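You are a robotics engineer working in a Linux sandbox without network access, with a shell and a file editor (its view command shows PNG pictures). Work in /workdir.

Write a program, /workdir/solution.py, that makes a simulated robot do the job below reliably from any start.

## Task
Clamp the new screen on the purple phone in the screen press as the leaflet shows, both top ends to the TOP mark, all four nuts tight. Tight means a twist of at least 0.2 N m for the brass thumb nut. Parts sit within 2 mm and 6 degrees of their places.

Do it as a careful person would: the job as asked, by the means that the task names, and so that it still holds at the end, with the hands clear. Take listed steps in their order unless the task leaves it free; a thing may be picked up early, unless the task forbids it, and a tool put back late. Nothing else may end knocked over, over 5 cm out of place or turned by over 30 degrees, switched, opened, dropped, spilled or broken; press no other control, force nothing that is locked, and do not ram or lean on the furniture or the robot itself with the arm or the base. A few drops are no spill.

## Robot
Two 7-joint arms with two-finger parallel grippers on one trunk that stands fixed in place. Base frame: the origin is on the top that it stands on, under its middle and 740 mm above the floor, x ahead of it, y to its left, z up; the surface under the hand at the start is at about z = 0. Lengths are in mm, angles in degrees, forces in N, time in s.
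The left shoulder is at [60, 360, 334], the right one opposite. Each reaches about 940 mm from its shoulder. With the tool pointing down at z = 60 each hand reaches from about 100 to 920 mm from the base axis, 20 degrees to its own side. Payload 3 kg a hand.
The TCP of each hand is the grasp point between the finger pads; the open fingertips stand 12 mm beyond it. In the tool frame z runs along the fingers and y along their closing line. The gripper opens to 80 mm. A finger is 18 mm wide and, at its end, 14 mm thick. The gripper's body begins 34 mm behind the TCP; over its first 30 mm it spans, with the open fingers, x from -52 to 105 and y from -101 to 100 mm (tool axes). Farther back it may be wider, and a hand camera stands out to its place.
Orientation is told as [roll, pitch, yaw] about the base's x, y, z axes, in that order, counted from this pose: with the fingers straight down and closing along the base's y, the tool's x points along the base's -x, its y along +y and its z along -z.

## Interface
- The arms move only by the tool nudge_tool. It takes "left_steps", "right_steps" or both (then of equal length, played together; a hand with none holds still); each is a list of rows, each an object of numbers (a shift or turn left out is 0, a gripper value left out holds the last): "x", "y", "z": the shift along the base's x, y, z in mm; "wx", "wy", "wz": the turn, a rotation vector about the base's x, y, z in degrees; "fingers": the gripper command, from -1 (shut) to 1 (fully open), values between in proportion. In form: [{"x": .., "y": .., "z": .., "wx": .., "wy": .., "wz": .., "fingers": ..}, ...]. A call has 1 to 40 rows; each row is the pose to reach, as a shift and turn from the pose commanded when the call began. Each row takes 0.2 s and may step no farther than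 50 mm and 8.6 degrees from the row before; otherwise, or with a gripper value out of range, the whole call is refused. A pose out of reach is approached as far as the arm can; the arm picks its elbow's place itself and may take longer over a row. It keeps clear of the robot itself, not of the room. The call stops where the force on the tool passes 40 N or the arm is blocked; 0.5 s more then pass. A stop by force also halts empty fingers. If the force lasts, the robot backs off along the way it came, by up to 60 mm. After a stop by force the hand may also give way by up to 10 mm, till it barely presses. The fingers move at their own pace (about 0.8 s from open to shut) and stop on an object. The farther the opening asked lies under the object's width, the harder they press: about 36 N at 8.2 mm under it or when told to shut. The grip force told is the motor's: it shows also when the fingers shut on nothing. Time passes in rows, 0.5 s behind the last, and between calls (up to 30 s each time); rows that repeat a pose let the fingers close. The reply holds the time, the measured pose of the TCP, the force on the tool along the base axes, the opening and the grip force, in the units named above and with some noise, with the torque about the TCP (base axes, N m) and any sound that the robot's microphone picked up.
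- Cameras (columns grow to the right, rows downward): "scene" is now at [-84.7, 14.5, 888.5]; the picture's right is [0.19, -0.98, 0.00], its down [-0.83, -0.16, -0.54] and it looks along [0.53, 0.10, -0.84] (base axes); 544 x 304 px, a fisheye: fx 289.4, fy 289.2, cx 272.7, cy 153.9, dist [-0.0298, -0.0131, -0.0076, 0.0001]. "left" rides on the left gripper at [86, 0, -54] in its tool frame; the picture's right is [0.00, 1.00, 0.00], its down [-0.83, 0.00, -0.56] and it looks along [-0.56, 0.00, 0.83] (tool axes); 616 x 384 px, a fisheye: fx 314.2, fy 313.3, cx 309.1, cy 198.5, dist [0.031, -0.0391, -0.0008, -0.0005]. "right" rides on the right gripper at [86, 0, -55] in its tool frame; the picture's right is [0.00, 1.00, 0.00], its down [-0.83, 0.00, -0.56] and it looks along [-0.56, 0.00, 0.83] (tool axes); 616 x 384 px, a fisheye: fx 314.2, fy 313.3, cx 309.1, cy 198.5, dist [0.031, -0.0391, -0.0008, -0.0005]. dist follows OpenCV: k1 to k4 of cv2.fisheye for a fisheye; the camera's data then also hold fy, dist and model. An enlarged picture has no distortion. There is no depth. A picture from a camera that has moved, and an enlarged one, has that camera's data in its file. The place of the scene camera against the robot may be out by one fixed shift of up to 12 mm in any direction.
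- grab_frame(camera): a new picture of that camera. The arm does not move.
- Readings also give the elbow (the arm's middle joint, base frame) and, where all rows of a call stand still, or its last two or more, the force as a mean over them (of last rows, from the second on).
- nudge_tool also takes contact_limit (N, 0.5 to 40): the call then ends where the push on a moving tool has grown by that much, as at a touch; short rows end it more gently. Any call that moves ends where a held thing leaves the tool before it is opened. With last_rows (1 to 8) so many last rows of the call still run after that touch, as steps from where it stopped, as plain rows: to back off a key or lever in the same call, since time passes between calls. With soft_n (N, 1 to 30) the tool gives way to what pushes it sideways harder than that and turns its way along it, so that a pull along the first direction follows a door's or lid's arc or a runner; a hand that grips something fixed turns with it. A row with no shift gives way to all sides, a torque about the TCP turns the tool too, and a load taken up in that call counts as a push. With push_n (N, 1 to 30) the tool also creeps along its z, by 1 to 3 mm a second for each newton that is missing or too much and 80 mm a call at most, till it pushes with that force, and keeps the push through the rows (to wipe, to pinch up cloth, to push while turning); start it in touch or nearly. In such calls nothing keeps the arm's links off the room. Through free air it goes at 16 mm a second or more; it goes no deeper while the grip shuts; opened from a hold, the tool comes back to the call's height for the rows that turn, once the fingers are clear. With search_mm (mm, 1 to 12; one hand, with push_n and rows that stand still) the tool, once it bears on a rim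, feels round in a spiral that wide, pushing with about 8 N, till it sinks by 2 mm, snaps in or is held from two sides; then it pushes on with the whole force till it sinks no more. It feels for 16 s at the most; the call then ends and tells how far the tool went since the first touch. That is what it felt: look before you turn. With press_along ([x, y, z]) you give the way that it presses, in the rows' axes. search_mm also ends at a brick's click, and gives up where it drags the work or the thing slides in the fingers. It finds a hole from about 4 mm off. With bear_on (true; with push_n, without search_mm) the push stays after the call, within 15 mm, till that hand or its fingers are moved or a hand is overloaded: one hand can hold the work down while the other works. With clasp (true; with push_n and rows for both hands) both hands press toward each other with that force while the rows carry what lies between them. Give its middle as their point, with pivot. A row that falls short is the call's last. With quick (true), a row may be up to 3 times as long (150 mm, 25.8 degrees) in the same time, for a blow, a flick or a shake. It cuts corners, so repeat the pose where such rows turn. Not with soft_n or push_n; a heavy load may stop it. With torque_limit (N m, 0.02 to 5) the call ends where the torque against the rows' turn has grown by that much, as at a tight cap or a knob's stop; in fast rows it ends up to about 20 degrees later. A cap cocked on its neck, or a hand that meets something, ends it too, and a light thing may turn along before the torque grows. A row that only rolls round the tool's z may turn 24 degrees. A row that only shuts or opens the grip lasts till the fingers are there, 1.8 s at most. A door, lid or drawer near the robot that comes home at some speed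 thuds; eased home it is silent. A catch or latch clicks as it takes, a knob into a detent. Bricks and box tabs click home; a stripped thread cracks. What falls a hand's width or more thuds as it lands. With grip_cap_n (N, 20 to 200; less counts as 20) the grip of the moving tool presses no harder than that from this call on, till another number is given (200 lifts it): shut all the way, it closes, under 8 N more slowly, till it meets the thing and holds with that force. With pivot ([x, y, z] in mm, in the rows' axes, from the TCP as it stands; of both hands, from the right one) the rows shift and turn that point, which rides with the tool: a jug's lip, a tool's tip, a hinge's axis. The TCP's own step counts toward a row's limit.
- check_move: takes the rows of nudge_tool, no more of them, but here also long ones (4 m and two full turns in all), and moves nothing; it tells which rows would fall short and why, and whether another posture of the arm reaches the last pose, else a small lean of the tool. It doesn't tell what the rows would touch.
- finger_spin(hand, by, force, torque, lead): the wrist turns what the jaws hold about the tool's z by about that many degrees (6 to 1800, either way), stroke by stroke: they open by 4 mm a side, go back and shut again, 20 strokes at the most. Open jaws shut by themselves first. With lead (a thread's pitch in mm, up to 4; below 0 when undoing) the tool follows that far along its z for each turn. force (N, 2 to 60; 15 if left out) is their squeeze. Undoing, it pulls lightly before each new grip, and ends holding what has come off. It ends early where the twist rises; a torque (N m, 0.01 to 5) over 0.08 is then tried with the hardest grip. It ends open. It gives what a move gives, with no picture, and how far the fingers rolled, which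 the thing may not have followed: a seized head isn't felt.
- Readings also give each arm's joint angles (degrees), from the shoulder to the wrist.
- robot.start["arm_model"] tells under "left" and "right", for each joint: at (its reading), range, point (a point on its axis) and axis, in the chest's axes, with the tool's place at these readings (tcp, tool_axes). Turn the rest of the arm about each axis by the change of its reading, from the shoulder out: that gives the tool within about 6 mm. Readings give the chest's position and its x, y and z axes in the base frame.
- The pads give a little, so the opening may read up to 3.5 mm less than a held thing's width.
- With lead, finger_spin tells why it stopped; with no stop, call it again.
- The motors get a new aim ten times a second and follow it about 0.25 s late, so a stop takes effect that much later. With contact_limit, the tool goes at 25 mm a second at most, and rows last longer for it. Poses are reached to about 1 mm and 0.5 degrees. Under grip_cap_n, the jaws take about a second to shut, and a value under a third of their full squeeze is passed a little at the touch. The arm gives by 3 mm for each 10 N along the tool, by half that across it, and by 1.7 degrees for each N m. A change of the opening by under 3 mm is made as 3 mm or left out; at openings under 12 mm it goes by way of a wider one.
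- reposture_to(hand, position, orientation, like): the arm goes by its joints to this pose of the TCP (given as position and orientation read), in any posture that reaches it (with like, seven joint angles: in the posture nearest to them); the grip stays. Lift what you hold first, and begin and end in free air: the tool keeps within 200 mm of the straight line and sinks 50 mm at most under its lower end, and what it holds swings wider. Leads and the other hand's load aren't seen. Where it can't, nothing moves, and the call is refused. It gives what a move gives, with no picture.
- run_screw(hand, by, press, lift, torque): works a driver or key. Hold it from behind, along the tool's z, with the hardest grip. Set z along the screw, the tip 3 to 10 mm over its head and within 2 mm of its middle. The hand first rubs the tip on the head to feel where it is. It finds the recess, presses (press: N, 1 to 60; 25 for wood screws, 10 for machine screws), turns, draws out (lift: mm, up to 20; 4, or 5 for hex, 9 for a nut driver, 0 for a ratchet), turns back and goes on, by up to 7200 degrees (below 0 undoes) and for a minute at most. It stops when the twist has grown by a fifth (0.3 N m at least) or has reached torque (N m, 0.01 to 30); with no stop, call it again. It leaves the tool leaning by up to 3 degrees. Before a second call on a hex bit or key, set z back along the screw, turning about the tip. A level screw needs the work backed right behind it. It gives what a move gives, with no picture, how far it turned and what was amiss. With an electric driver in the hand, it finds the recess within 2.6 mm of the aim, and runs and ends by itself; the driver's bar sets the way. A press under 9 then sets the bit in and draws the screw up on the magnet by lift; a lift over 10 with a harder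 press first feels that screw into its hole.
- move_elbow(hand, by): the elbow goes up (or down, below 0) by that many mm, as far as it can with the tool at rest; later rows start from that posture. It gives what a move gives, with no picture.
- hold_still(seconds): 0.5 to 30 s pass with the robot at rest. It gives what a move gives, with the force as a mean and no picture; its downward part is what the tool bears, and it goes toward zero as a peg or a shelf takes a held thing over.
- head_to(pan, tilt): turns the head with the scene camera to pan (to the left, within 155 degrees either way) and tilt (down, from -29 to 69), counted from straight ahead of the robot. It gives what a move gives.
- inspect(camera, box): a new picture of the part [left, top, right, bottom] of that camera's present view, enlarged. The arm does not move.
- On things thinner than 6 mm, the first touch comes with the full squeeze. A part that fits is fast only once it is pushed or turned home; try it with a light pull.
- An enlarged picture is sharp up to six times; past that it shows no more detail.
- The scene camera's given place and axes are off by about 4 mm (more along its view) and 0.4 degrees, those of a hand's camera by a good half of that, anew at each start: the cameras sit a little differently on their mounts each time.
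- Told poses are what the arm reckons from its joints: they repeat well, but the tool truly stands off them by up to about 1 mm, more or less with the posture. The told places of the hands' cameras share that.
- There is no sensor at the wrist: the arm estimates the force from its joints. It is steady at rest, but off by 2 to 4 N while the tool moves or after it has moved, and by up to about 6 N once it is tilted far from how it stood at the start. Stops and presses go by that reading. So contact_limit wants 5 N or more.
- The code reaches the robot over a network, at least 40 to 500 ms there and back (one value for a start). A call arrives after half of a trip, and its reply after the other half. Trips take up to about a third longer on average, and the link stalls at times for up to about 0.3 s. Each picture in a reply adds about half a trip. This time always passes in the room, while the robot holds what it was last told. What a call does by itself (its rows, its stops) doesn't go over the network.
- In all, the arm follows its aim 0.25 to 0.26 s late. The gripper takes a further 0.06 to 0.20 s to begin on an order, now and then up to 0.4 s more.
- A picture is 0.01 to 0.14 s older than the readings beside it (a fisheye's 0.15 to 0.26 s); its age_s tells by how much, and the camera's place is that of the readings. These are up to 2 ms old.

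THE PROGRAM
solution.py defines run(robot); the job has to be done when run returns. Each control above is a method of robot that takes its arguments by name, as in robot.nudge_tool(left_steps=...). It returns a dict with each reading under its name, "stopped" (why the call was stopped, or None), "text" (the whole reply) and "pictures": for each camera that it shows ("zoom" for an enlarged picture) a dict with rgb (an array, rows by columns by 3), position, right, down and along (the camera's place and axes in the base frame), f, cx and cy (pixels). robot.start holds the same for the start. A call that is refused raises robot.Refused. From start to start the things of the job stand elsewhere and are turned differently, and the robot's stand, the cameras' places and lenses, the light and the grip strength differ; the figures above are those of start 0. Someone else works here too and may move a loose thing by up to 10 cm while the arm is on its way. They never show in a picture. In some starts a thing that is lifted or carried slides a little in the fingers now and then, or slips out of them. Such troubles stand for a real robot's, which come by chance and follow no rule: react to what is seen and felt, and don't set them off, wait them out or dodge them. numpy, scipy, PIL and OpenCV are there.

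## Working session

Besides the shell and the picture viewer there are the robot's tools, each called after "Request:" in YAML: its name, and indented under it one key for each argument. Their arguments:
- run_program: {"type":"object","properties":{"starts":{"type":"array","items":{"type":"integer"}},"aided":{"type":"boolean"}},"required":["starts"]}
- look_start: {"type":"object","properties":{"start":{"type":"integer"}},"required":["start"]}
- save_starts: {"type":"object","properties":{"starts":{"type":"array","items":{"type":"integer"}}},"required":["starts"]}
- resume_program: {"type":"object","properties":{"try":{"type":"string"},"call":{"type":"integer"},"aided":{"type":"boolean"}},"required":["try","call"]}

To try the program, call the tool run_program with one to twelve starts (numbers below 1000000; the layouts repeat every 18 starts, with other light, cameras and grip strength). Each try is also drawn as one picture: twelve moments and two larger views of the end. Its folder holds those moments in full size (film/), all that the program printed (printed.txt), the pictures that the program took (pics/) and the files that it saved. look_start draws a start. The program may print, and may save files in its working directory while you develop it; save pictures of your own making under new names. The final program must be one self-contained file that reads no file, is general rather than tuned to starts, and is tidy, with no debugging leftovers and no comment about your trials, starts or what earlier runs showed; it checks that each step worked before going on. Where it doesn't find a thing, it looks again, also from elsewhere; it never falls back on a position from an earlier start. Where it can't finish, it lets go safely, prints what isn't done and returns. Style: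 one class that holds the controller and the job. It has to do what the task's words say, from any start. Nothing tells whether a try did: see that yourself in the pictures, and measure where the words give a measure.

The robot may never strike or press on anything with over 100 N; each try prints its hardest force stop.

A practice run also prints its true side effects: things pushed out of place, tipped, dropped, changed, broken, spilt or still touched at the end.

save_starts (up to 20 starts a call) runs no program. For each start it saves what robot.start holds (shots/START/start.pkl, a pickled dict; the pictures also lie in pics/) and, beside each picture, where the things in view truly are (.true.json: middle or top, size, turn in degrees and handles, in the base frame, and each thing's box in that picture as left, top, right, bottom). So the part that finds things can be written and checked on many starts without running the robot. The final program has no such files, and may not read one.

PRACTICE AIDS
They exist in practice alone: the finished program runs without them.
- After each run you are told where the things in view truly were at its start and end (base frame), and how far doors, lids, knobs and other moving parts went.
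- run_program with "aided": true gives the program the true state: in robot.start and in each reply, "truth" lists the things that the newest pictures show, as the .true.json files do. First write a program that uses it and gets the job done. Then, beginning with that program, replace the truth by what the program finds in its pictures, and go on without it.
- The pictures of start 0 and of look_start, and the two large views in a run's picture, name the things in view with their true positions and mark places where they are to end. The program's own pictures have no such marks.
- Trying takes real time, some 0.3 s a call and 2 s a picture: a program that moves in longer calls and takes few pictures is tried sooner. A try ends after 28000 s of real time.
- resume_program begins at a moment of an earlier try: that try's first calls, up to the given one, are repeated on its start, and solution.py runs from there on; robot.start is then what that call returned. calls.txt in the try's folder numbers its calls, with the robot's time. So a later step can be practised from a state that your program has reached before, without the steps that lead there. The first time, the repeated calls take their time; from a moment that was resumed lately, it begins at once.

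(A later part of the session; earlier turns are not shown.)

```bash
cd /workdir && cat geo.py
```

```text
"""Clamps a new screen on the phone in the screen press, in the order of the leaflet.

Lengths are in mm and angles in degrees. A pose is a 4x4 matrix. A solid is a prism with rounded
corners: (pose, half sizes, corner radius). A part's own frame lies at its middle, x along its length
(toward its top end) and z up. The press's frame lies on the middle of its bed, x toward the TOP mark.
"""
import contextlib
import functools
import heapq
import itertools
from types import SimpleNamespace

import cv2
import numpy as np
from scipy.optimize import least_squares, linprog
from scipy.spatial.transform import Rotation

# ---------------------------------------------------------------------------------------- dimensions

# Length, width, height and corner radius.
SIZE = {'phone': (132, 64, 8, 9), 'screen': (132, 64, 2, 9), 'pad': (116, 50, 10, 4), 'bar': (128, 22, 10, 0),
        'sleeve': (14, 14, 22, 7), 'washer': (20, 20, 3, 10), 'nut': (26, 26, 15, 13), 'squeezed pad': (116, 48, 10, 4)}
BORE = {'sleeve': 3.5, 'washer': 3.3, 'nut': 3.3, 'bar': 3.5}
# The middle and the half sizes of the phone's battery, board and chip, and of the screen's label.
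MARKINGS = {'phone': [((-11.7, 0), 35, 25), ((43, 0), 14, 25), ((43, -9), 8, 11)], 'screen': [((48, 0), 7, 15)]}
ROUND = ('sleeve', 'washer', 'nut')
NUT_HEAD, THREAD_RUN, PITCH, TORQUE = 10, 6.3, 1, 0.3
MAT_TOP, BED_TOP, PLATE_TOP, GUIDE_TOP, STUD_TOP = 3, 16.5, -1.5, 12, 43
STUDS = ((38, -52), (-38, 52), (-38, -52), (38, 52))
PEGS, PEG_TOP = [(x, 130) for x in (-90, -30, 30, 90)] + [(x, 115) for x in (150, 202, 254, 306)], 12
# The ribs on which the flat parts are laid out: their places along the part, and their half sizes.
RIBS, RIB_TOP = {'phone': ((-39.5, 39.5), 3.5, 24), 'screen': ((-39.5, 39.5), 3.5, 24), 'washer': ((0,), 4.5, 12.5)}, 10
LEAFLET_WIDTH, LEAFLET_SLOPE = 420, 57

# ------------------------------------------------------------------------------------------ geometry

UP = np.array([0., 0., 1.])


def shift(x=0., y=0., z=0.):
    pose = np.eye(4)
    pose[:3, 3] = x, y, z
    return pose


def turn(x=0., y=0., z=0.):
    """The pose of a rotation vector."""
    pose = np.eye(4)
    pose[:3, :3] = cv2.Rodrigues(np.radians([float(x), float(y), float(z)]))[0]
    return pose


def inverse(pose):
    result = np.eye(4)
    result[:3, :3] = pose[:3, :3].T
    result[:3, 3] = -pose[:3, 3] @ pose[:3, :3]
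    return result


def apply(pose, points):
    return np.asarray(points, float) @ pose[:3, :3].T + pose[:3, 3]


def place_of(pose):
    return pose[:3, 3].copy()


def moved(pose, by=(0, 0, 0), rotation=(0, 0, 0)):
    """The pose shifted, and turned about its own origin, along the axes of the outer frame."""
    result = turn(*rotation) @ pose
    result[:3, 3] = pose[:3, 3] + by
    return result


def rotation_between(start, end):
    return Rotation.from_matrix(end[:3, :3] @ start[:3, :3].T).as_rotvec(degrees=True)


def unit(vectors):
    vectors = np.asarray(vectors, float)
    return vectors / np.maximum(np.linalg.norm(vectors, axis=-1, keepdims=True), 1e-9)


def angle(a, b):
    return float(np.degrees(np.arccos(np.clip(unit(a) @ unit(b), -1, 1))))


def heading(vector):
    return float(np.degrees(np.arctan2(vector[1], vector[0])))


def wrap(degrees):
    return (degrees + 180) % 360 - 180


def box(xs, ys, zs, radius=0, pose=np.eye(4)):
    """The solid that spans three ranges in the frame of pose."""
    ranges = np.array([xs, ys, zs], float)
    return pose @ shift(*ranges.mean(1)), np.abs(ranges[:, 1] - ranges[:, 0]) / 2, radius


def part_solid(kind, pose):
    return pose, np.array(SIZE[kind][:3]) / 2, SIZE[kind][3]


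def distance(solid, points):
    """Signed distance of points from a solid."""
    pose, half, radius = solid
    over = np.abs((points - pose[:3, 3]) @ pose[:3, :3]) - half
    x, y, z = over[..., 0] + radius, over[..., 1] + radius, over[..., 2]
    side = np.hypot(np.maximum(x, 0), np.maximum(y, 0)) + np.minimum(np.maximum(x, y), 0) - radius
    return np.hypot(np.maximum(side, 0), np.maximum(z, 0)) + np.minimum(np.maximum(side, z), 0)


def extent(solid):
    """The half sizes of the upright box round a solid."""
    return np.abs(solid[0][:3, :3]) @ solid[1]


def top_of(solid):
    return solid[0][2, 3] + extent(solid)[2]


def hidden(points, eye, solids):
    """Which points a solid hides from the eye."""
    sight = points[:, None] + unit(eye - points)[:, None] * np.r_[2:30:1.5, 30:130:3][:, None]
    low, high = sight.min((0, 1), initial=np.inf), sight.max((0, 1), initial=-np.inf)
    result = np.zeros(len(points), bool)
    for solid in solids:
        if (np.abs(place_of(solid[0]) - np.clip(place_of(solid[0]), low, high)) < extent(solid)).all():
            result |= (distance(solid, sight) < 0).any(1)
    return result


def height_span(kind, pose):
    """The lowest and the highest z of a part."""
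    half, along = np.array(SIZE[kind][:3]) / 2, np.abs(pose[2, :3])
    reach = half[0] * np.hypot(*along[:2]) + half[2] * along[2] if kind in ROUND else half @ along
    return pose[2, 3] - reach, pose[2, 3] + reach


def settled(kind, pose, solids):
    """A flat part as it would lie on the solids that are under it."""
    half = np.array(SIZE[kind][:3]) / 2
    spots = apply(pose, list(itertools.product(*[np.linspace(1 - s, s - 1, int(s)) for s in half[:2]], [0])))
    spots = spots[distance(part_solid(kind, pose), spots) < -0.9]
    heights = np.zeros(len(spots))
    for solid in solids:
        under = (distance(solid, spots * (1, 1, 0) + UP * solid[0][2, 3]) < 0) & (spots[:, 2] + 8 > top_of(solid))
        heights = np.maximum(heights, under * top_of(solid))
    height, *slope = linprog((1, 0, 0), -np.c_[np.ones(len(spots)), spots[:, :2] - pose[:2, 3]], -heights, bounds=(None, None)).x
    normal = unit(UP - np.r_[slope, 0])
    return moved(pose, UP * (height + half[2] / normal[2] - pose[2, 3]), np.degrees(np.cross(pose[:3, 2], normal)))


def press_solids(pose):
    solids = [box((-95, 95), (-67.5, 67.5), (-BED_TOP, PLATE_TOP), 5, pose)]
    for x, y in STUDS:
        i, j = np.sign(x), np.sign(y)
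        solids += [box((x - 3, x + 3), (y - 3, y + 3), (0, STUD_TOP), 3, pose),
                   box((66.3 * i, 71.3 * i), (20.5 * j, 37.3 * j), (0, GUIDE_TOP), 0, pose),
                   box((54.5 * i, 71.3 * i), (32.3 * j, 37.3 * j), (0, GUIDE_TOP), 0, pose)]
    return solids


def mat_solid(press):
    return box((-335, 335), (-100, 178), (-BED_TOP, MAT_TOP - BED_TOP), 5, press)


def peg_solids(press):
    return [box((x - 3, x + 3), (y - 3, y + 3), (-BED_TOP, PEG_TOP - BED_TOP), 3, press) for x, y in PEGS]


def leaflet_solid(pose):
    return box((-4, 8), (-LEAFLET_WIDTH / 2, LEAFLET_WIDTH / 2), (0, 315), 0, pose @ turn(y=90 - LEAFLET_SLOPE))


def levelled(pose):
    return shift(*pose[:3, 3]) @ turn(z=heading(pose[:3, 0]))


# The foot and the bracket of the post that carries the head, and the feet of the arms; then what stands on them.
ROBOT_FEET = [box((-52, 52), (-52, 52), (0, 55), 52), box((-95, 78), (-33, 33), (75, 125)),
              *[box((-95, 150), (y - 110, y + 110), (0, 50), 50) for y in (-360, 360)]]
ROBOT_UPRIGHTS = [box((-95, 35), (-38, 38), (0, 700)), *[box((-20, 140), (y - 80, y + 80), (0, 420), 80) for y in (-360, 360)]]
```

```bash
cd /workdir && cat vis.py
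```

```text
from geo import *
# -------------------------------------------------------------------------------------------- vision


def make_camera(picture):
    """A picture with its lens and its pose (x right, y down, z along the view)."""
    pose = shift(*picture['position'])
    pose[:3, :3] = Rotation.from_matrix(np.array([picture[k] for k in ('right', 'down', 'along')]).T).as_matrix()
    return SimpleNamespace(pose=pose, focus=np.array([picture['f'], picture.get('fy', picture['f'])]),
                           centre=np.array([picture['cx'], picture['cy']]), fisheye=picture.get('dist'),
                           image=cv2.GaussianBlur(np.asarray(picture['rgb'], np.float32), (0, 0), 0.8))


def posed(camera, pose):
    return SimpleNamespace(**{**vars(camera), 'pose': pose})


def project(camera, points):
    local = (np.asarray(points, float) - camera.pose[:3, 3]) @ camera.pose[:3, :3]
    if camera.fisheye is None:
        scale = 1 / np.maximum(local[..., 2], 1e-3)
    else:
        radius = np.hypot(local[..., 0], local[..., 1])
        theta = np.arctan2(radius, local[..., 2])
        scale = theta * np.polyval(np.r_[camera.fisheye[::-1], 1], np.minimum(theta, 1.3) ** 2) / np.maximum(radius, 1e-9)
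    return local[..., :2] * scale[..., None] * camera.focus + camera.centre


def in_picture(camera, pixels, margin=2):
    return ((pixels >= margin) & (pixels <= np.array(camera.image.shape[1::-1]) - 1 - margin)).all(-1)


def in_view(camera, place, occluders):
    return in_picture(camera, project(camera, place), 40) and not hidden(place[None], place_of(camera.pose), occluders)[0]


def sample(camera, pixels):
    pixels = pixels.astype(np.float32)
    return cv2.remap(camera.image, pixels[..., 0], pixels[..., 1], cv2.INTER_LINEAR, borderMode=cv2.BORDER_REPLICATE)


def drop_to(eye, points, z):
    """Where the lines of sight through the points meet the height z."""
    return eye + (points - eye) * ((z - eye[2]) / (points[..., 2:] - eye[2]))


def top_view(camera, centre, half, step):
    """The picture laid onto the level plane through centre: rows along x, columns along y."""
    i, j = np.ceil(np.asarray(half) / step * np.ones(2)).astype(int)
    xs, ys = np.meshgrid(np.arange(-i, i + 1) * step, np.arange(-j, j + 1) * step, indexing='ij')
    points = np.stack([xs, ys, np.zeros_like(xs)], -1) + centre
    pixels = project(camera, points)
    blur = 0.35 * step * camera.focus[0] / np.linalg.norm(camera.pose[:3, 3] - centre)
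    if blur > 0.8:
        camera = SimpleNamespace(image=cv2.GaussianBlur(camera.image, (0, 0), blur))
    return sample(camera, pixels), points, in_picture(camera, pixels)


def colour_mask(colour, image):
    red, green, blue = np.moveaxis(image + 3, -1, 0)
    if colour == 'red':
        return (red > 1.6 * green) & (red > 1.55 * blue) & (blue > 0.6 * green)
    if colour == 'yellow':
        return ((blue < 0.46 * green) | (green > 225) & (blue < 0.8 * green)) & (red < 1.75 * green) & (red > 0.9 * green)
    if colour == 'purple':
        return (blue > 1.35 * green) & (red > 1.08 * green)
    if colour == 'green':
        return (green > 1.4 * red) & (green > 1.12 * blue)
    return np.max([red, green, blue], 0) < 1.42 * np.min([red, green, blue], 0)


COLOUR = {'phone': 'purple', 'screen': 'grey', 'pad': 'yellow', 'bar': 'red', 'sleeve': 'grey', 'washer': 'grey',
          'nut': 'yellow', 'squeezed pad': 'yellow'}
SEEN, SURE = 0.5, 0.66  # the least score of a fit that counts, and of one that is acted on
NEAR, FAR = (10, 10, 3, 6, 6, 5), (10, 10, 2, 1, 1, 5)  # how freely a resting part is fitted, from a hand and from the head
YAWS = np.arange(-5, 6, 2.5)


# An edge model has a row for each sample: its point, its tangent, and the normals of the wall and the cap that meet there.
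def line(start, end, count, wall=(0, 0, 0), cap=UP):
    start, end = np.array(start, float), np.array(end, float)
    points = start + (np.arange(count)[:, None] + 0.5) / count * (end - start)
    return np.stack(np.broadcast_arrays(points, unit(end - start), np.array(wall, float), np.array(cap, float)), 1)


def circle(radius, z, count, cap=1, wall=1, x=0., y=0.):
    around = (np.arange(count) + 0.5) * 2 * np.pi / count
    out = np.stack([np.cos(around), np.sin(around), np.zeros(count)], 1)
    return np.stack(np.broadcast_arrays(out * radius + (x, y, z), np.cross(UP, out), out * wall, UP * cap), 1)


def rectangle(half_x, half_y, z, corner, counts, cap=1, middle=(0, 0)):
    x, y = half_x - corner, half_y - corner
    edges = np.concatenate([edge for s in (-1, 1) for edge in (
        line((-x, s * half_y, z), (x, s * half_y, z), counts[0], (0, s, 0), UP * cap),
        line((s * half_x, -y, z), (s * half_x, y, z), counts[1], (s, 0, 0), UP * cap))])
    edges[:, 0, :2] += middle
    return edges


def edge_model(kind):
    """The sharp edges of a thing, and its cylinders (x, y, radius, lower z, upper z)."""
    if kind == 'leaflet':
        half, rise = LEAFLET_WIDTH / 2, 110 * np.array([np.cos(np.radians(LEAFLET_SLOPE)), 0, np.sin(np.radians(LEAFLET_SLOPE))])
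        return np.concatenate([line((0, -half, 0), (0, half, 0), 30)]
                              + [line((0, y, 0), rise + (0, y, 0), 18) for y in (-half, half)]), []
    if kind == 'press':
        edges = [rectangle(59, 26, 0, 2, (20, 10)), rectangle(94.5, 67.4, PLATE_TOP, 8, (16, 12))]
        for x, y in STUDS:
            i, j = np.sign(x), np.sign(y)
            edges += [circle(2, STUD_TOP, 8, x=x, y=y),
                      line((71.3 * i, 36.5 * j, GUIDE_TOP), (71.3 * i, 21.5 * j, GUIDE_TOP), 5, cap=(-i, 0, 0)),
                      line((70.5 * i, 37.2 * j, GUIDE_TOP), (55.5 * i, 37.2 * j, GUIDE_TOP), 5, cap=(0, -j, 0)),
                      line((71.3 * i, 36.5 * j, PLATE_TOP), (71.3 * i, 21.5 * j, PLATE_TOP), 5, cap=(i, 0, 0)),
                      line((70.5 * i, 37.2 * j, PLATE_TOP), (55.5 * i, 37.2 * j, PLATE_TOP), 5, cap=(0, j, 0))]
        return np.concatenate(edges), [(x, y, 2.97, 12, 41) for x, y in STUDS]
    if kind == 'loaded press':  # with its bars on
        (edges, cylinders), bar = edge_model('press'), edge_model('bar')[0] @ turn(z=-90)[:3, :3]
        return np.concatenate([edges] + [bar + np.outer((1, 0, 0, 0), (x, 0, PLATE_TOP + 27)) for x in (-38, 38)]), cylinders
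    length, width, height, corner = SIZE[kind]
    top = height / 2
    if kind in ROUND:
        radius = corner * {'nut': 0.98, 'sleeve': 1.005, 'washer': 0.995}[kind]
        bottom = top - NUT_HEAD if kind == 'nut' else -top
        edges = [circle(radius, top, 36), circle(radius, bottom, 36, -1),
                 circle(BORE[kind], top, 20, 1, 0), circle(BORE[kind], -top, 20, -1, 0)]
        return np.concatenate(edges), [] if kind == 'washer' else [(0, 0, radius, bottom, top)]
    rim = top - (kind == 'phone')  # the phone's edges are bevelled
    edges = [rectangle(length / 2, width / 2, rim * cap, corner + 1, (20, 8), cap) for cap in (1, -1)]
    edges += [rectangle(x, y, top, 1.5, (int(x / 3), int(y / 1.5)), middle=middle) for middle, x, y in MARKINGS.get(kind, ())]
    if kind == 'bar':
        edges += [circle(BORE[kind], top * cap, 12, cap, 0, x) for cap in (1, -1) for x in (-52, 52)]
    return np.concatenate(edges), []


EDGES = {kind: edge_model(kind) for kind in (*SIZE, 'press', 'loaded press', 'leaflet')}


def visible_edges(kind, pose, eye, occluders=()):
    """Points and tangents, in the thing's frame, of the edges that the eye sees."""
    edges, cylinders = EDGES[kind]
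    local_eye = apply(inverse(pose), eye)
    facing = np.einsum('nkj,nj->nk', edges[:, 2:], unit(local_eye - edges[:, 0]))
    seen = [edges[facing.max(1) > np.where(edges[:, 2].any(1), 0, 0.12)]]
    for x, y, radius, low, high in cylinders:
        toward = (local_eye - (x, y, 0)) * (1, 1, 0)
        if np.linalg.norm(toward) > 0.2 * np.linalg.norm(local_eye):
            lean = radius / np.linalg.norm(toward)
            for side in (-1, 1):
                foot = (x, y, 0) + radius * (lean * unit(toward) + side * np.sqrt(1 - lean ** 2) * np.cross(UP, unit(toward)))
                seen.append(line(foot + UP * low, foot + UP * high, 16 if kind == 'sleeve' else 8))
    seen = np.concatenate(seen)
    seen = seen[~hidden(apply(pose, seen[:, 0]), eye, occluders)]
    return seen[:, 0], seen[:, 1]


def match_edges(camera, pose, points, tangents, reach):
    """For each edge sample the picture's edge across it: pixel, normal and strength (0 where there is none)."""
    pixels = project(camera, apply(pose, points))
    along = unit(project(camera, apply(pose, points + 0.1 * tangents)) - pixels)
    normals = along[:, ::-1] * (-1, 1)
    offsets = np.arange(-np.ceil(reach) - 1, np.ceil(reach) + 1.1, 0.5)
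    across = pixels[:, None] + offsets[:, None] * normals[:, None]
    profile = np.mean([sample(camera, across + k * along[:, None]) for k in (-2, -1, 0, 1, 2)], 0)
    contrast = np.linalg.norm(profile[:, 4:] - profile[:, :-4], axis=2) / np.sqrt(profile[:, 2:-2].mean(2) + 10)
    before, here, after = contrast[:, :-2], contrast[:, 1:-1], contrast[:, 2:]
    nearness = np.exp(-(offsets[3:-3] / reach) ** 2 * 1.5)
    merit = np.where((here >= before) & (here > after) & (here > 0.35), here / (here + 1.2) * nearness, 0)
    rows, best = np.arange(len(points)), merit.argmax(1)
    before, here, after = before[rows, best], here[rows, best], after[rows, best]
    offset = offsets[best + 3] + 0.25 * (before - after) / np.minimum(before - 2 * here + after, -1e-6)
    strength = np.where((merit[rows, best] > 0) & in_picture(camera, pixels, 4), np.minimum(here / 1.0, 1), 0)
    return pixels + normals * np.clip(offset, -reach, reach)[:, None], normals, strength


def fit(cameras, kind, pose, reach, spread, occluders=()):
    """Draws a pose onto the edges in the pictures; returns it and the share of its edges that are there.

    reach is how far off the edges may be, spread how far the pose may be: along and about x, y and z.
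    """
    start, stiffness = pose, 1 / np.asarray(spread, float) ** 2
    scales = [camera.focus[0] / np.linalg.norm(place_of(camera.pose) - place_of(pose)) for camera in cameras]
    score = 0
    for share in (1, 0.7, 0.5, 0.3, 0.15, 0):
        if share in (1, 0.5, 0.15):
            models = [visible_edges(kind, pose, place_of(camera.pose), occluders) for camera in cameras]
        found = [(camera, points, max(2.5, share * reach * scale), *match_edges(camera, pose, points, tangents, max(2.5, share * reach * scale)))
                 for camera, scale, (points, tangents) in zip(cameras, scales, models) if len(points)]
        if not found:
            return start, 0

        def errors(trial):
            return np.concatenate([((project(c, apply(trial, p)) - q) * n).sum(1) for c, p, _, q, n, _ in found])

        strength = np.concatenate([f[5] for f in found])
        tolerance = np.concatenate([np.full(len(f[1]), f[2] / 3) for f in found])
        for _ in range(3):
            error = errors(pose)
            slope = np.stack([errors(moved(pose, d[:3], d[3:])) - error for d in np.eye(6) * 0.01], 1) / 0.01
            weight = strength / (1 + (error / tolerance) ** 2) / (2 * tolerance) ** 2
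            drift = np.r_[place_of(pose) - place_of(start), rotation_between(start, pose)]
            step = -np.linalg.solve(slope.T @ (slope * weight[:, None]) + np.diag(stiffness),
                                    slope.T @ (weight * error) + stiffness * drift)
            pose = moved(pose, step[:3], step[3:])
        framed = np.concatenate([in_picture(f[0], f[3], 4) for f in found])
        slack = np.concatenate([np.full(len(f[1]), max(1.0, 0.3 * scale)) for f, scale in zip(found, scales)])
        score = (strength * np.exp(-0.5 * (errors(pose) / slack) ** 2)).sum() / max(framed.sum(), 0.6 * len(framed), 25)
    return pose, float(score)


def slide_templates(camera, kind, poses, radius, step, occluders=()):
    """Slides each pose level through the picture, by up to radius; returns (merit, best place), the best first."""
    eye = place_of(camera.pose)
    centre = np.mean([place_of(pose) for pose in poses], 0)
    templates = []
    for pose in poses:
        points, tangents = visible_edges(kind, pose, eye, occluders)
        flat = drop_to(eye, apply(pose, points), centre[2])
        along = drop_to(eye, apply(pose, points + 0.1 * tangents), centre[2]) - flat
        bins = np.round(np.arctan2(along[:, 0], -along[:, 1]) / np.pi * 8).astype(int) % 8
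        templates.append((np.round((flat - centre)[:, :2] / step).astype(int), bins))
    slide = int(np.ceil(radius / step))
    half = min(max(np.abs(cells).max(initial=0) for cells, _ in templates), 300) + slide + 1
    image, _, valid = top_view(camera, centre, half * step, step)
    middle = image.shape[0] // 2
    image = np.sqrt(image + 10)
    by_x, by_y = cv2.Sobel(image, -1, 0, 1), cv2.Sobel(image, -1, 1, 0)
    total = np.sqrt((by_x ** 2 + by_y ** 2).sum(2)) + 1e-6
    response = []
    for direction in np.arange(8) * np.pi / 8:
        part = np.linalg.norm(by_x * np.cos(direction) + by_y * np.sin(direction), axis=2)
        edge = (part / total) ** 8 * total ** 2 / (total ** 2 + 2.5 ** 2) * valid
        response.append(cv2.GaussianBlur(cv2.dilate(edge.astype(np.float32), np.ones((3, 3))), (0, 0), 0.7))
    results = []
    for pose, (cells, bins) in zip(poses, templates):
        merit = np.zeros((2 * slide + 1,) * 2, np.float32)
        for (i, j), k in zip(cells + middle, bins):
            if slide <= min(i, j) and max(i, j) + slide < image.shape[0]:
                merit += response[k][i - slide:i + slide + 1, j - slide:j + slide + 1]
        best = np.array(np.unravel_index(merit.argmax(), merit.shape)) - slide
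        results.append((merit.max() / max(len(cells), 25), shift(*best * step * (eye[2] - pose[2, 3]) / (eye[2] - centre[2])) @ pose))
    return sorted(results, key=lambda result: -result[0])


def colour_share(camera, kind, pose, occluders=()):
    """How much of a part's upper side has the part's colours."""
    def share(colour, points, otherwise=0):
        points = apply(pose, list(points))
        pixels = project(camera, points)
        seen = in_picture(camera, pixels) & ~hidden(points, eye, occluders)
        return colour_mask(colour, sample(camera, pixels[None])[0])[seen].mean() if seen.any() else otherwise

    half, eye = np.array(SIZE[kind][:3]) / 2, place_of(camera.pose)
    ring = circle(1, 0, 24)[:, 0]
    if kind in ROUND:
        return share(COLOUR[kind], half * (0.75 * ring + UP * np.sign(apply(inverse(pose), eye)[2]) * (0.3 if kind == 'nut' else 0.6)))
    if kind == 'phone':
        return min(1, 2 * share('purple', itertools.product((-56, -53, 53, 56), np.linspace(-20, 20, 6), [3])))
    if kind == 'screen':
        label = share('green', itertools.product((43, 48, 53), np.linspace(-13, 13, 7), [1]), 1)
        return min(1, 4 * label) * share('grey', itertools.product((-61, -58, 58, 61), np.linspace(-20, 20, 6), [0]))
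    return share(COLOUR[kind], half * (ring * (0.7, 0.5, 0) + UP * 0.5 * np.sign(pose[2, 2])))


def stands_out(camera, kind, pose):
    """The share of a part's outline at which it is lighter than what lies round it."""
    pixels = project(camera, apply(pose, EDGES[kind][0][:, 0]))
    hull = cv2.convexHull(pixels.astype(np.float32))[:, 0]
    along = np.r_[0, np.cumsum(np.linalg.norm(np.roll(hull, -1, 0) - hull, axis=1))]
    outline = np.stack([np.interp(np.linspace(0, along[-1], 32), along, np.r_[c, c[0]]) for c in hull.T], 1)
    middle = outline.mean(0)
    within, without = sample(camera, middle + (outline - middle) * np.array([0.7, 1.35])[:, None, None])
    return np.mean((within[:, 2] > 1.1 * without[:, 2]) | (within[:, 0] > 1.15 * without[:, 0]))


def locate(camera, kind, poses, radius, spread, occluders=(), tries=4):
    """The best fit of a thing near one of the given poses, and its score from 0 to 1."""
    pixel = np.linalg.norm(place_of(camera.pose) - place_of(poses[0])) / camera.focus[0]
    step = max(0.6 if kind in ROUND else 1.0, 0.8 * pixel) * (2 if kind == 'leaflet' else 1)
    best = poses[0], 0
    for _, pose in slide_templates(camera, kind, poses, radius, step, occluders)[:tries]:
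        pose, score = fit([camera], kind, top_end_first(camera, kind, pose), 2.5 * step, spread, occluders)
        if kind in COLOUR:
            score *= min(1, 0.3 + colour_share(camera, kind, pose, occluders))
        if kind == 'sleeve' and abs(pose[2, 2]) < 0.7:  # on its side it has few marks to be known by
            score *= min(1, 1.3 * stands_out(camera, kind, pose)) * min(1, score / 0.85) ** 2
        if score > best[1]:
            best = pose, score
        if score > 0.92:
            break
    return best


def resting_poses(kind, eye, place, floors, yaws=()):
    """The ways in which a part may rest on the floors, on the line of sight through place."""
    if kind in ROUND:
        leans = {'sleeve': [(90, 10, 180)], 'washer': [(15, 60, 360)],
                 'nut': [(20, 45, 360), (40, 30, 360), (90, 20, 360), (180, 360, 360)]}[kind]
        turns = [np.eye(4)] + [turn(z=yaw) @ turn(y=lean) for lean, step, end in leans for yaw in range(0, end, step)]
    else:
        other_way = {'bar': [turn(x=90)], 'pad': []}.get(kind, [turn(z=180)])
        turns = [turn(z=yaw) @ way for way in (np.eye(4), *other_way) for yaw in yaws]
    return [shift(*drop_to(eye, place, floor - height_span(kind, pose)[0])) @ pose for floor in floors for pose in turns]


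def leaning_poses(kind, eye, place, floor, yaws):
    """The ways in which a long part may lean on something, on the line of sight through place."""
    leans = [(0, y) for y in (-26, -16, -8, 8, 16, 26)] + [(x, 0) for x in (-48, -34, -18, 18, 34, 48)]
    turns = [turn(z=yaw + way) @ turn(x, y) for yaw in yaws for x, y in leans for way in ((0, 180) if kind in MARKINGS else (0,))]
    return [shift(*drop_to(eye, place, floor + 4 - height_span(kind, pose)[0])) @ pose for pose in turns]


def refit(camera, kind, pose, score, occluders):
    """A doubtful fit of a long part, tried anew from other heights and tilts for as long as that helps."""
    while 0.4 < score < 0.88:
        place, tilts = place_of(pose), [np.zeros(3)] + [by * axis for by in (-12, -5, 5, 12) for axis in pose[:3, :2].T]
        poses = [moved(pose, drop_to(place_of(camera.pose), place, place[2] + z) - place, tilt) for z in range(-8, 13, 4) for tilt in tilts]
        other, better = locate(camera, kind, poses, 6, NEAR, occluders, 6)
        if better < score + 0.02:
            break
        pose, score = other, better
    return pose, score


def find_part(camera, kind, place, radius, yaws, floors, occluders):
    """The best fit of a resting part near a place, and its score."""
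    eye = place_of(camera.pose)
    near = eye[2] < 500
    best = locate(camera, kind, resting_poses(kind, eye, place, floors, yaws), radius, NEAR if near else FAR, occluders)
    if near and kind not in ROUND and best[1] < 0.88:
        wider = np.arange(min(yaws) - 5, max(yaws) + 6, 5)
        leaning = locate(camera, kind, leaning_poses(kind, eye, place, floors[0], wider), radius + 5, NEAR, occluders, 8)
        best = max((refit(camera, kind, *start, occluders) for start in (best, leaning)), key=lambda result: result[1])
    pose, score = best
    shown = len(visible_edges(kind, pose, eye, occluders)[0]) / len(visible_edges(kind, pose, eye)[0])
    return pose, score * min(1, 0.25 + shown)


def patch_mask(kind, image, valid):
    """The cells of a top view that have the look of a kind of thing."""
    light, mask = image.mean(2), colour_mask(COLOUR.get(kind, 'grey'), image)
    usual = np.median(light[valid])
    if kind == 'sleeve':
        mask &= light > 1.25 * np.maximum(cv2.medianBlur(light.astype(np.uint8), 51), 0.8 * usual)
    elif kind in ('washer', 'screen', 'press'):
        mask = (light < 0.62 * usual) & (image.max(2) - image.min(2) < 0.25 * usual)
        mask = cv2.morphologyEx(mask.astype(np.uint8), cv2.MORPH_OPEN, np.ones((4, 4) if kind == 'washer' else (11, 11)))
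    return cv2.morphologyEx((mask & valid).astype(np.uint8), cv2.MORPH_CLOSE, np.ones((3, 3)))


def paint(mask, corner, eye, solid, value):
    """Sets the cells of a top view (1 mm each, the first at corner) that a solid covers."""
    pose, half, _ = solid
    outline = apply(pose, (half + 2) * list(itertools.product((-1, 1), repeat=3)))
    if outline[:, 2].max() < eye[2] - 10:
        cells = np.round(drop_to(eye, outline, corner[2]) - corner)[:, 1::-1].astype(np.int32)
        cv2.fillConvexPoly(mask, cv2.convexHull(cells), value)


def detect(camera, kind, centre, half, floors=None, occluders=(), carriers=()):
    """Every thing of a kind in a patch of the table, as (pose, score).

    floors tells what it may rest on at a place. It is not sought in front of occluders, apart from the carriers.
    """
    eye, found = place_of(camera.pose), []
    area = 6200 if kind == 'press' else SIZE[kind][0] * SIZE[kind][1]
    image, points, valid = top_view(camera, np.array([centre[0], centre[1], 14]), half, 1)
    if not valid.any():
        return found
    free = valid.astype(np.uint8)
    for solid, value in sorted([(s, 0) for s in occluders] + [(s, 1) for s in carriers], key=lambda item: top_of(item[0])):
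        paint(free, points[0, 0], eye, solid, value)
    mask = patch_mask(kind, image, valid) & free
    for _ in range(15):
        _, labels, stats, _ = cv2.connectedComponentsWithStats(mask)
        sizes = stats[1:, cv2.CC_STAT_AREA] * (stats[1:, cv2.CC_STAT_AREA] < 4 * area)
        if sizes.max(initial=0) < 0.15 * area:
            break
        patch = labels == sizes.argmax() + 1
        middle, sides, yaw = cv2.minAreaRect(points[patch][:, :2].astype(np.float32))
        place = np.array([*middle, 14])
        yaws = yaw + 90 * (sides[1] > sides[0]) + YAWS
        if kind == 'press':
            pose, score = locate(camera, kind, [shift(*place) @ turn(z=yaw) for yaw in yaws], 10, (20, 20, 20, .5, .5, 5))
        else:
            radius = 10 + abs(max(sides) - SIZE[kind][0]) / 2
            pose, score = find_part(camera, kind, place, radius, yaws, floors(place), occluders)
        if score > SEEN and in_picture(camera, project(camera, place_of(pose)), 15):
            found.append((pose, score))
            for solid in press_solids(pose) if kind == 'press' else [part_solid(kind, pose)]:
                paint(mask, points[0, 0], eye, solid, 0)
        if mask[patch].mean() > 0.9:
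            mask[patch] = 0
    return found


def on_floor(camera, kind, pose, floors, slack):
    """A pose laid flat on the nearest floor, if it lies that close to it."""
    tilt = angle(pose[:3, 2], UP)
    lying = kind == 'sleeve' and tilt > 45
    flat = shift(*pose[:3, 3]) @ turn(z=heading(pose[:3, 2])) @ turn(y=90) if lying else levelled(pose)
    rise = min(np.array(floors) - height_span(kind, flat)[0], key=abs)
    if abs(rise) > slack or abs(tilt - 90 * lying) > slack + 0.5:
        return pose
    return moved(flat, drop_to(place_of(camera.pose), place_of(pose), pose[2, 3] + rise) - place_of(pose))


def at_rest(camera, kind, pose, floors, solids):
    """A pose from a hand's camera, put down on the solids or the floors where it lies close to that."""
    if kind not in ROUND and pose[2, 2] > 0.85:
        propped = pose
        for _ in range(2):
            propped = settled(kind, moved(propped, drop_to(place_of(camera.pose), place_of(pose), propped[2, 3]) - place_of(propped)), solids)
        if angle(propped[:3, 2], UP) > 1 and angle(propped[:3, 2], pose[:3, 2]) < 4 and abs(propped - pose)[2, 3] < 6:
            return propped
    return on_floor(camera, kind, pose, floors, 2.5)


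def in_order(camera, kind, pose, sharp):
    """A fitted pose with its upper side up where both are alike, and its top end first."""
    if pose[2, 2] < 0 and (kind != 'nut' or not sharp):
        pose = pose @ turn(x=180)
    if kind in ROUND:
        tilt = angle(pose[:3, 2], UP)
        pose = shift(*pose[:3, 3]) @ turn(z=heading(pose[:3, 2])) @ turn(y=tilt * (tilt > 4))
    return top_end_first(camera, kind, pose)


def patch_colours(camera, pose, xs, ys, z):
    """The colours of a level rectangle in the frame of pose, as far as it is in the picture."""
    pixels = project(camera, apply(pose, list(itertools.product(np.arange(*xs, 0.5), np.arange(*ys, 0.5), [z]))))
    return sample(camera, pixels[None])[0][in_picture(camera, pixels)]


def top_end_first(camera, kind, pose):
    """The pose with its x toward the phone's green board or the screen's green label."""
    def green_share(way):
        colours = patch_colours(camera, way, (25, 58), (-22, 22), 1)
        return colour_mask('green', colours).sum() / max(len(colours), 1)

    return max((pose, pose @ turn(z=180)), key=green_share) if kind in MARKINGS else pose


def lettering(camera, press):
    """How much dark print the press's plate has where the TOP mark belongs."""
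    light = patch_colours(camera, press, (74, 92), (-6, 6), PLATE_TOP).mean(1)
    return 1 - np.percentile(light, 5) / np.median(light) if len(light) else 0


def hand_eye(cameras, presses, occluders):
    """The error of a hand camera's mount, and the press's pose, from its fits in pictures from several sides."""
    start = levelled(presses[0])
    start[:3, 3] = *np.mean([press[:2, 3] for press in presses], 0), BED_TOP
    # The unknowns: the mount's error, the press's shift and turn, and the arm's own small error at each picture.
    spread = np.r_[3, 3, 3, .25, .25, .25, 20, 20, 5, np.tile([.15, .15, .15, .03, .03, .03], len(cameras))]

    def unpack(x):
        error = shift(*x[:3]) @ turn(*x[3:6])
        views = [posed(camera, moved(camera.pose @ error, e[:3], e[3:])) for camera, e in zip(cameras, x[9:].reshape(-1, 6))]
        return error, moved(start, (*x[6:8], 0), UP * x[8]), views

    def residuals(x):
        _, press, views = unpack(x)
        misses = np.concatenate([((project(view, apply(press, points)) - pixels) * normals).sum(1) * strength
                                 for view, (points, pixels, normals, strength) in zip(views, matches)]) / tolerance
        return np.r_[np.sign(misses) * np.sqrt(np.log1p(misses ** 2)), x / spread]

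    x, views = np.zeros(len(spread)), cameras
    for tolerance in (10, 2, 0.7, 0.5):
        matches = []
        for view, press in zip(views, presses):
            points, tangents = visible_edges('press', press, place_of(view.pose), occluders)
            matches.append((points, *match_edges(view, press, points, tangents, max(2.5, min(2 * tolerance, 4)))))
        x = least_squares(residuals, x, max_nfev=25).x
        error, press, views = unpack(x)
        presses = [press] * len(views)
    return error, press
```

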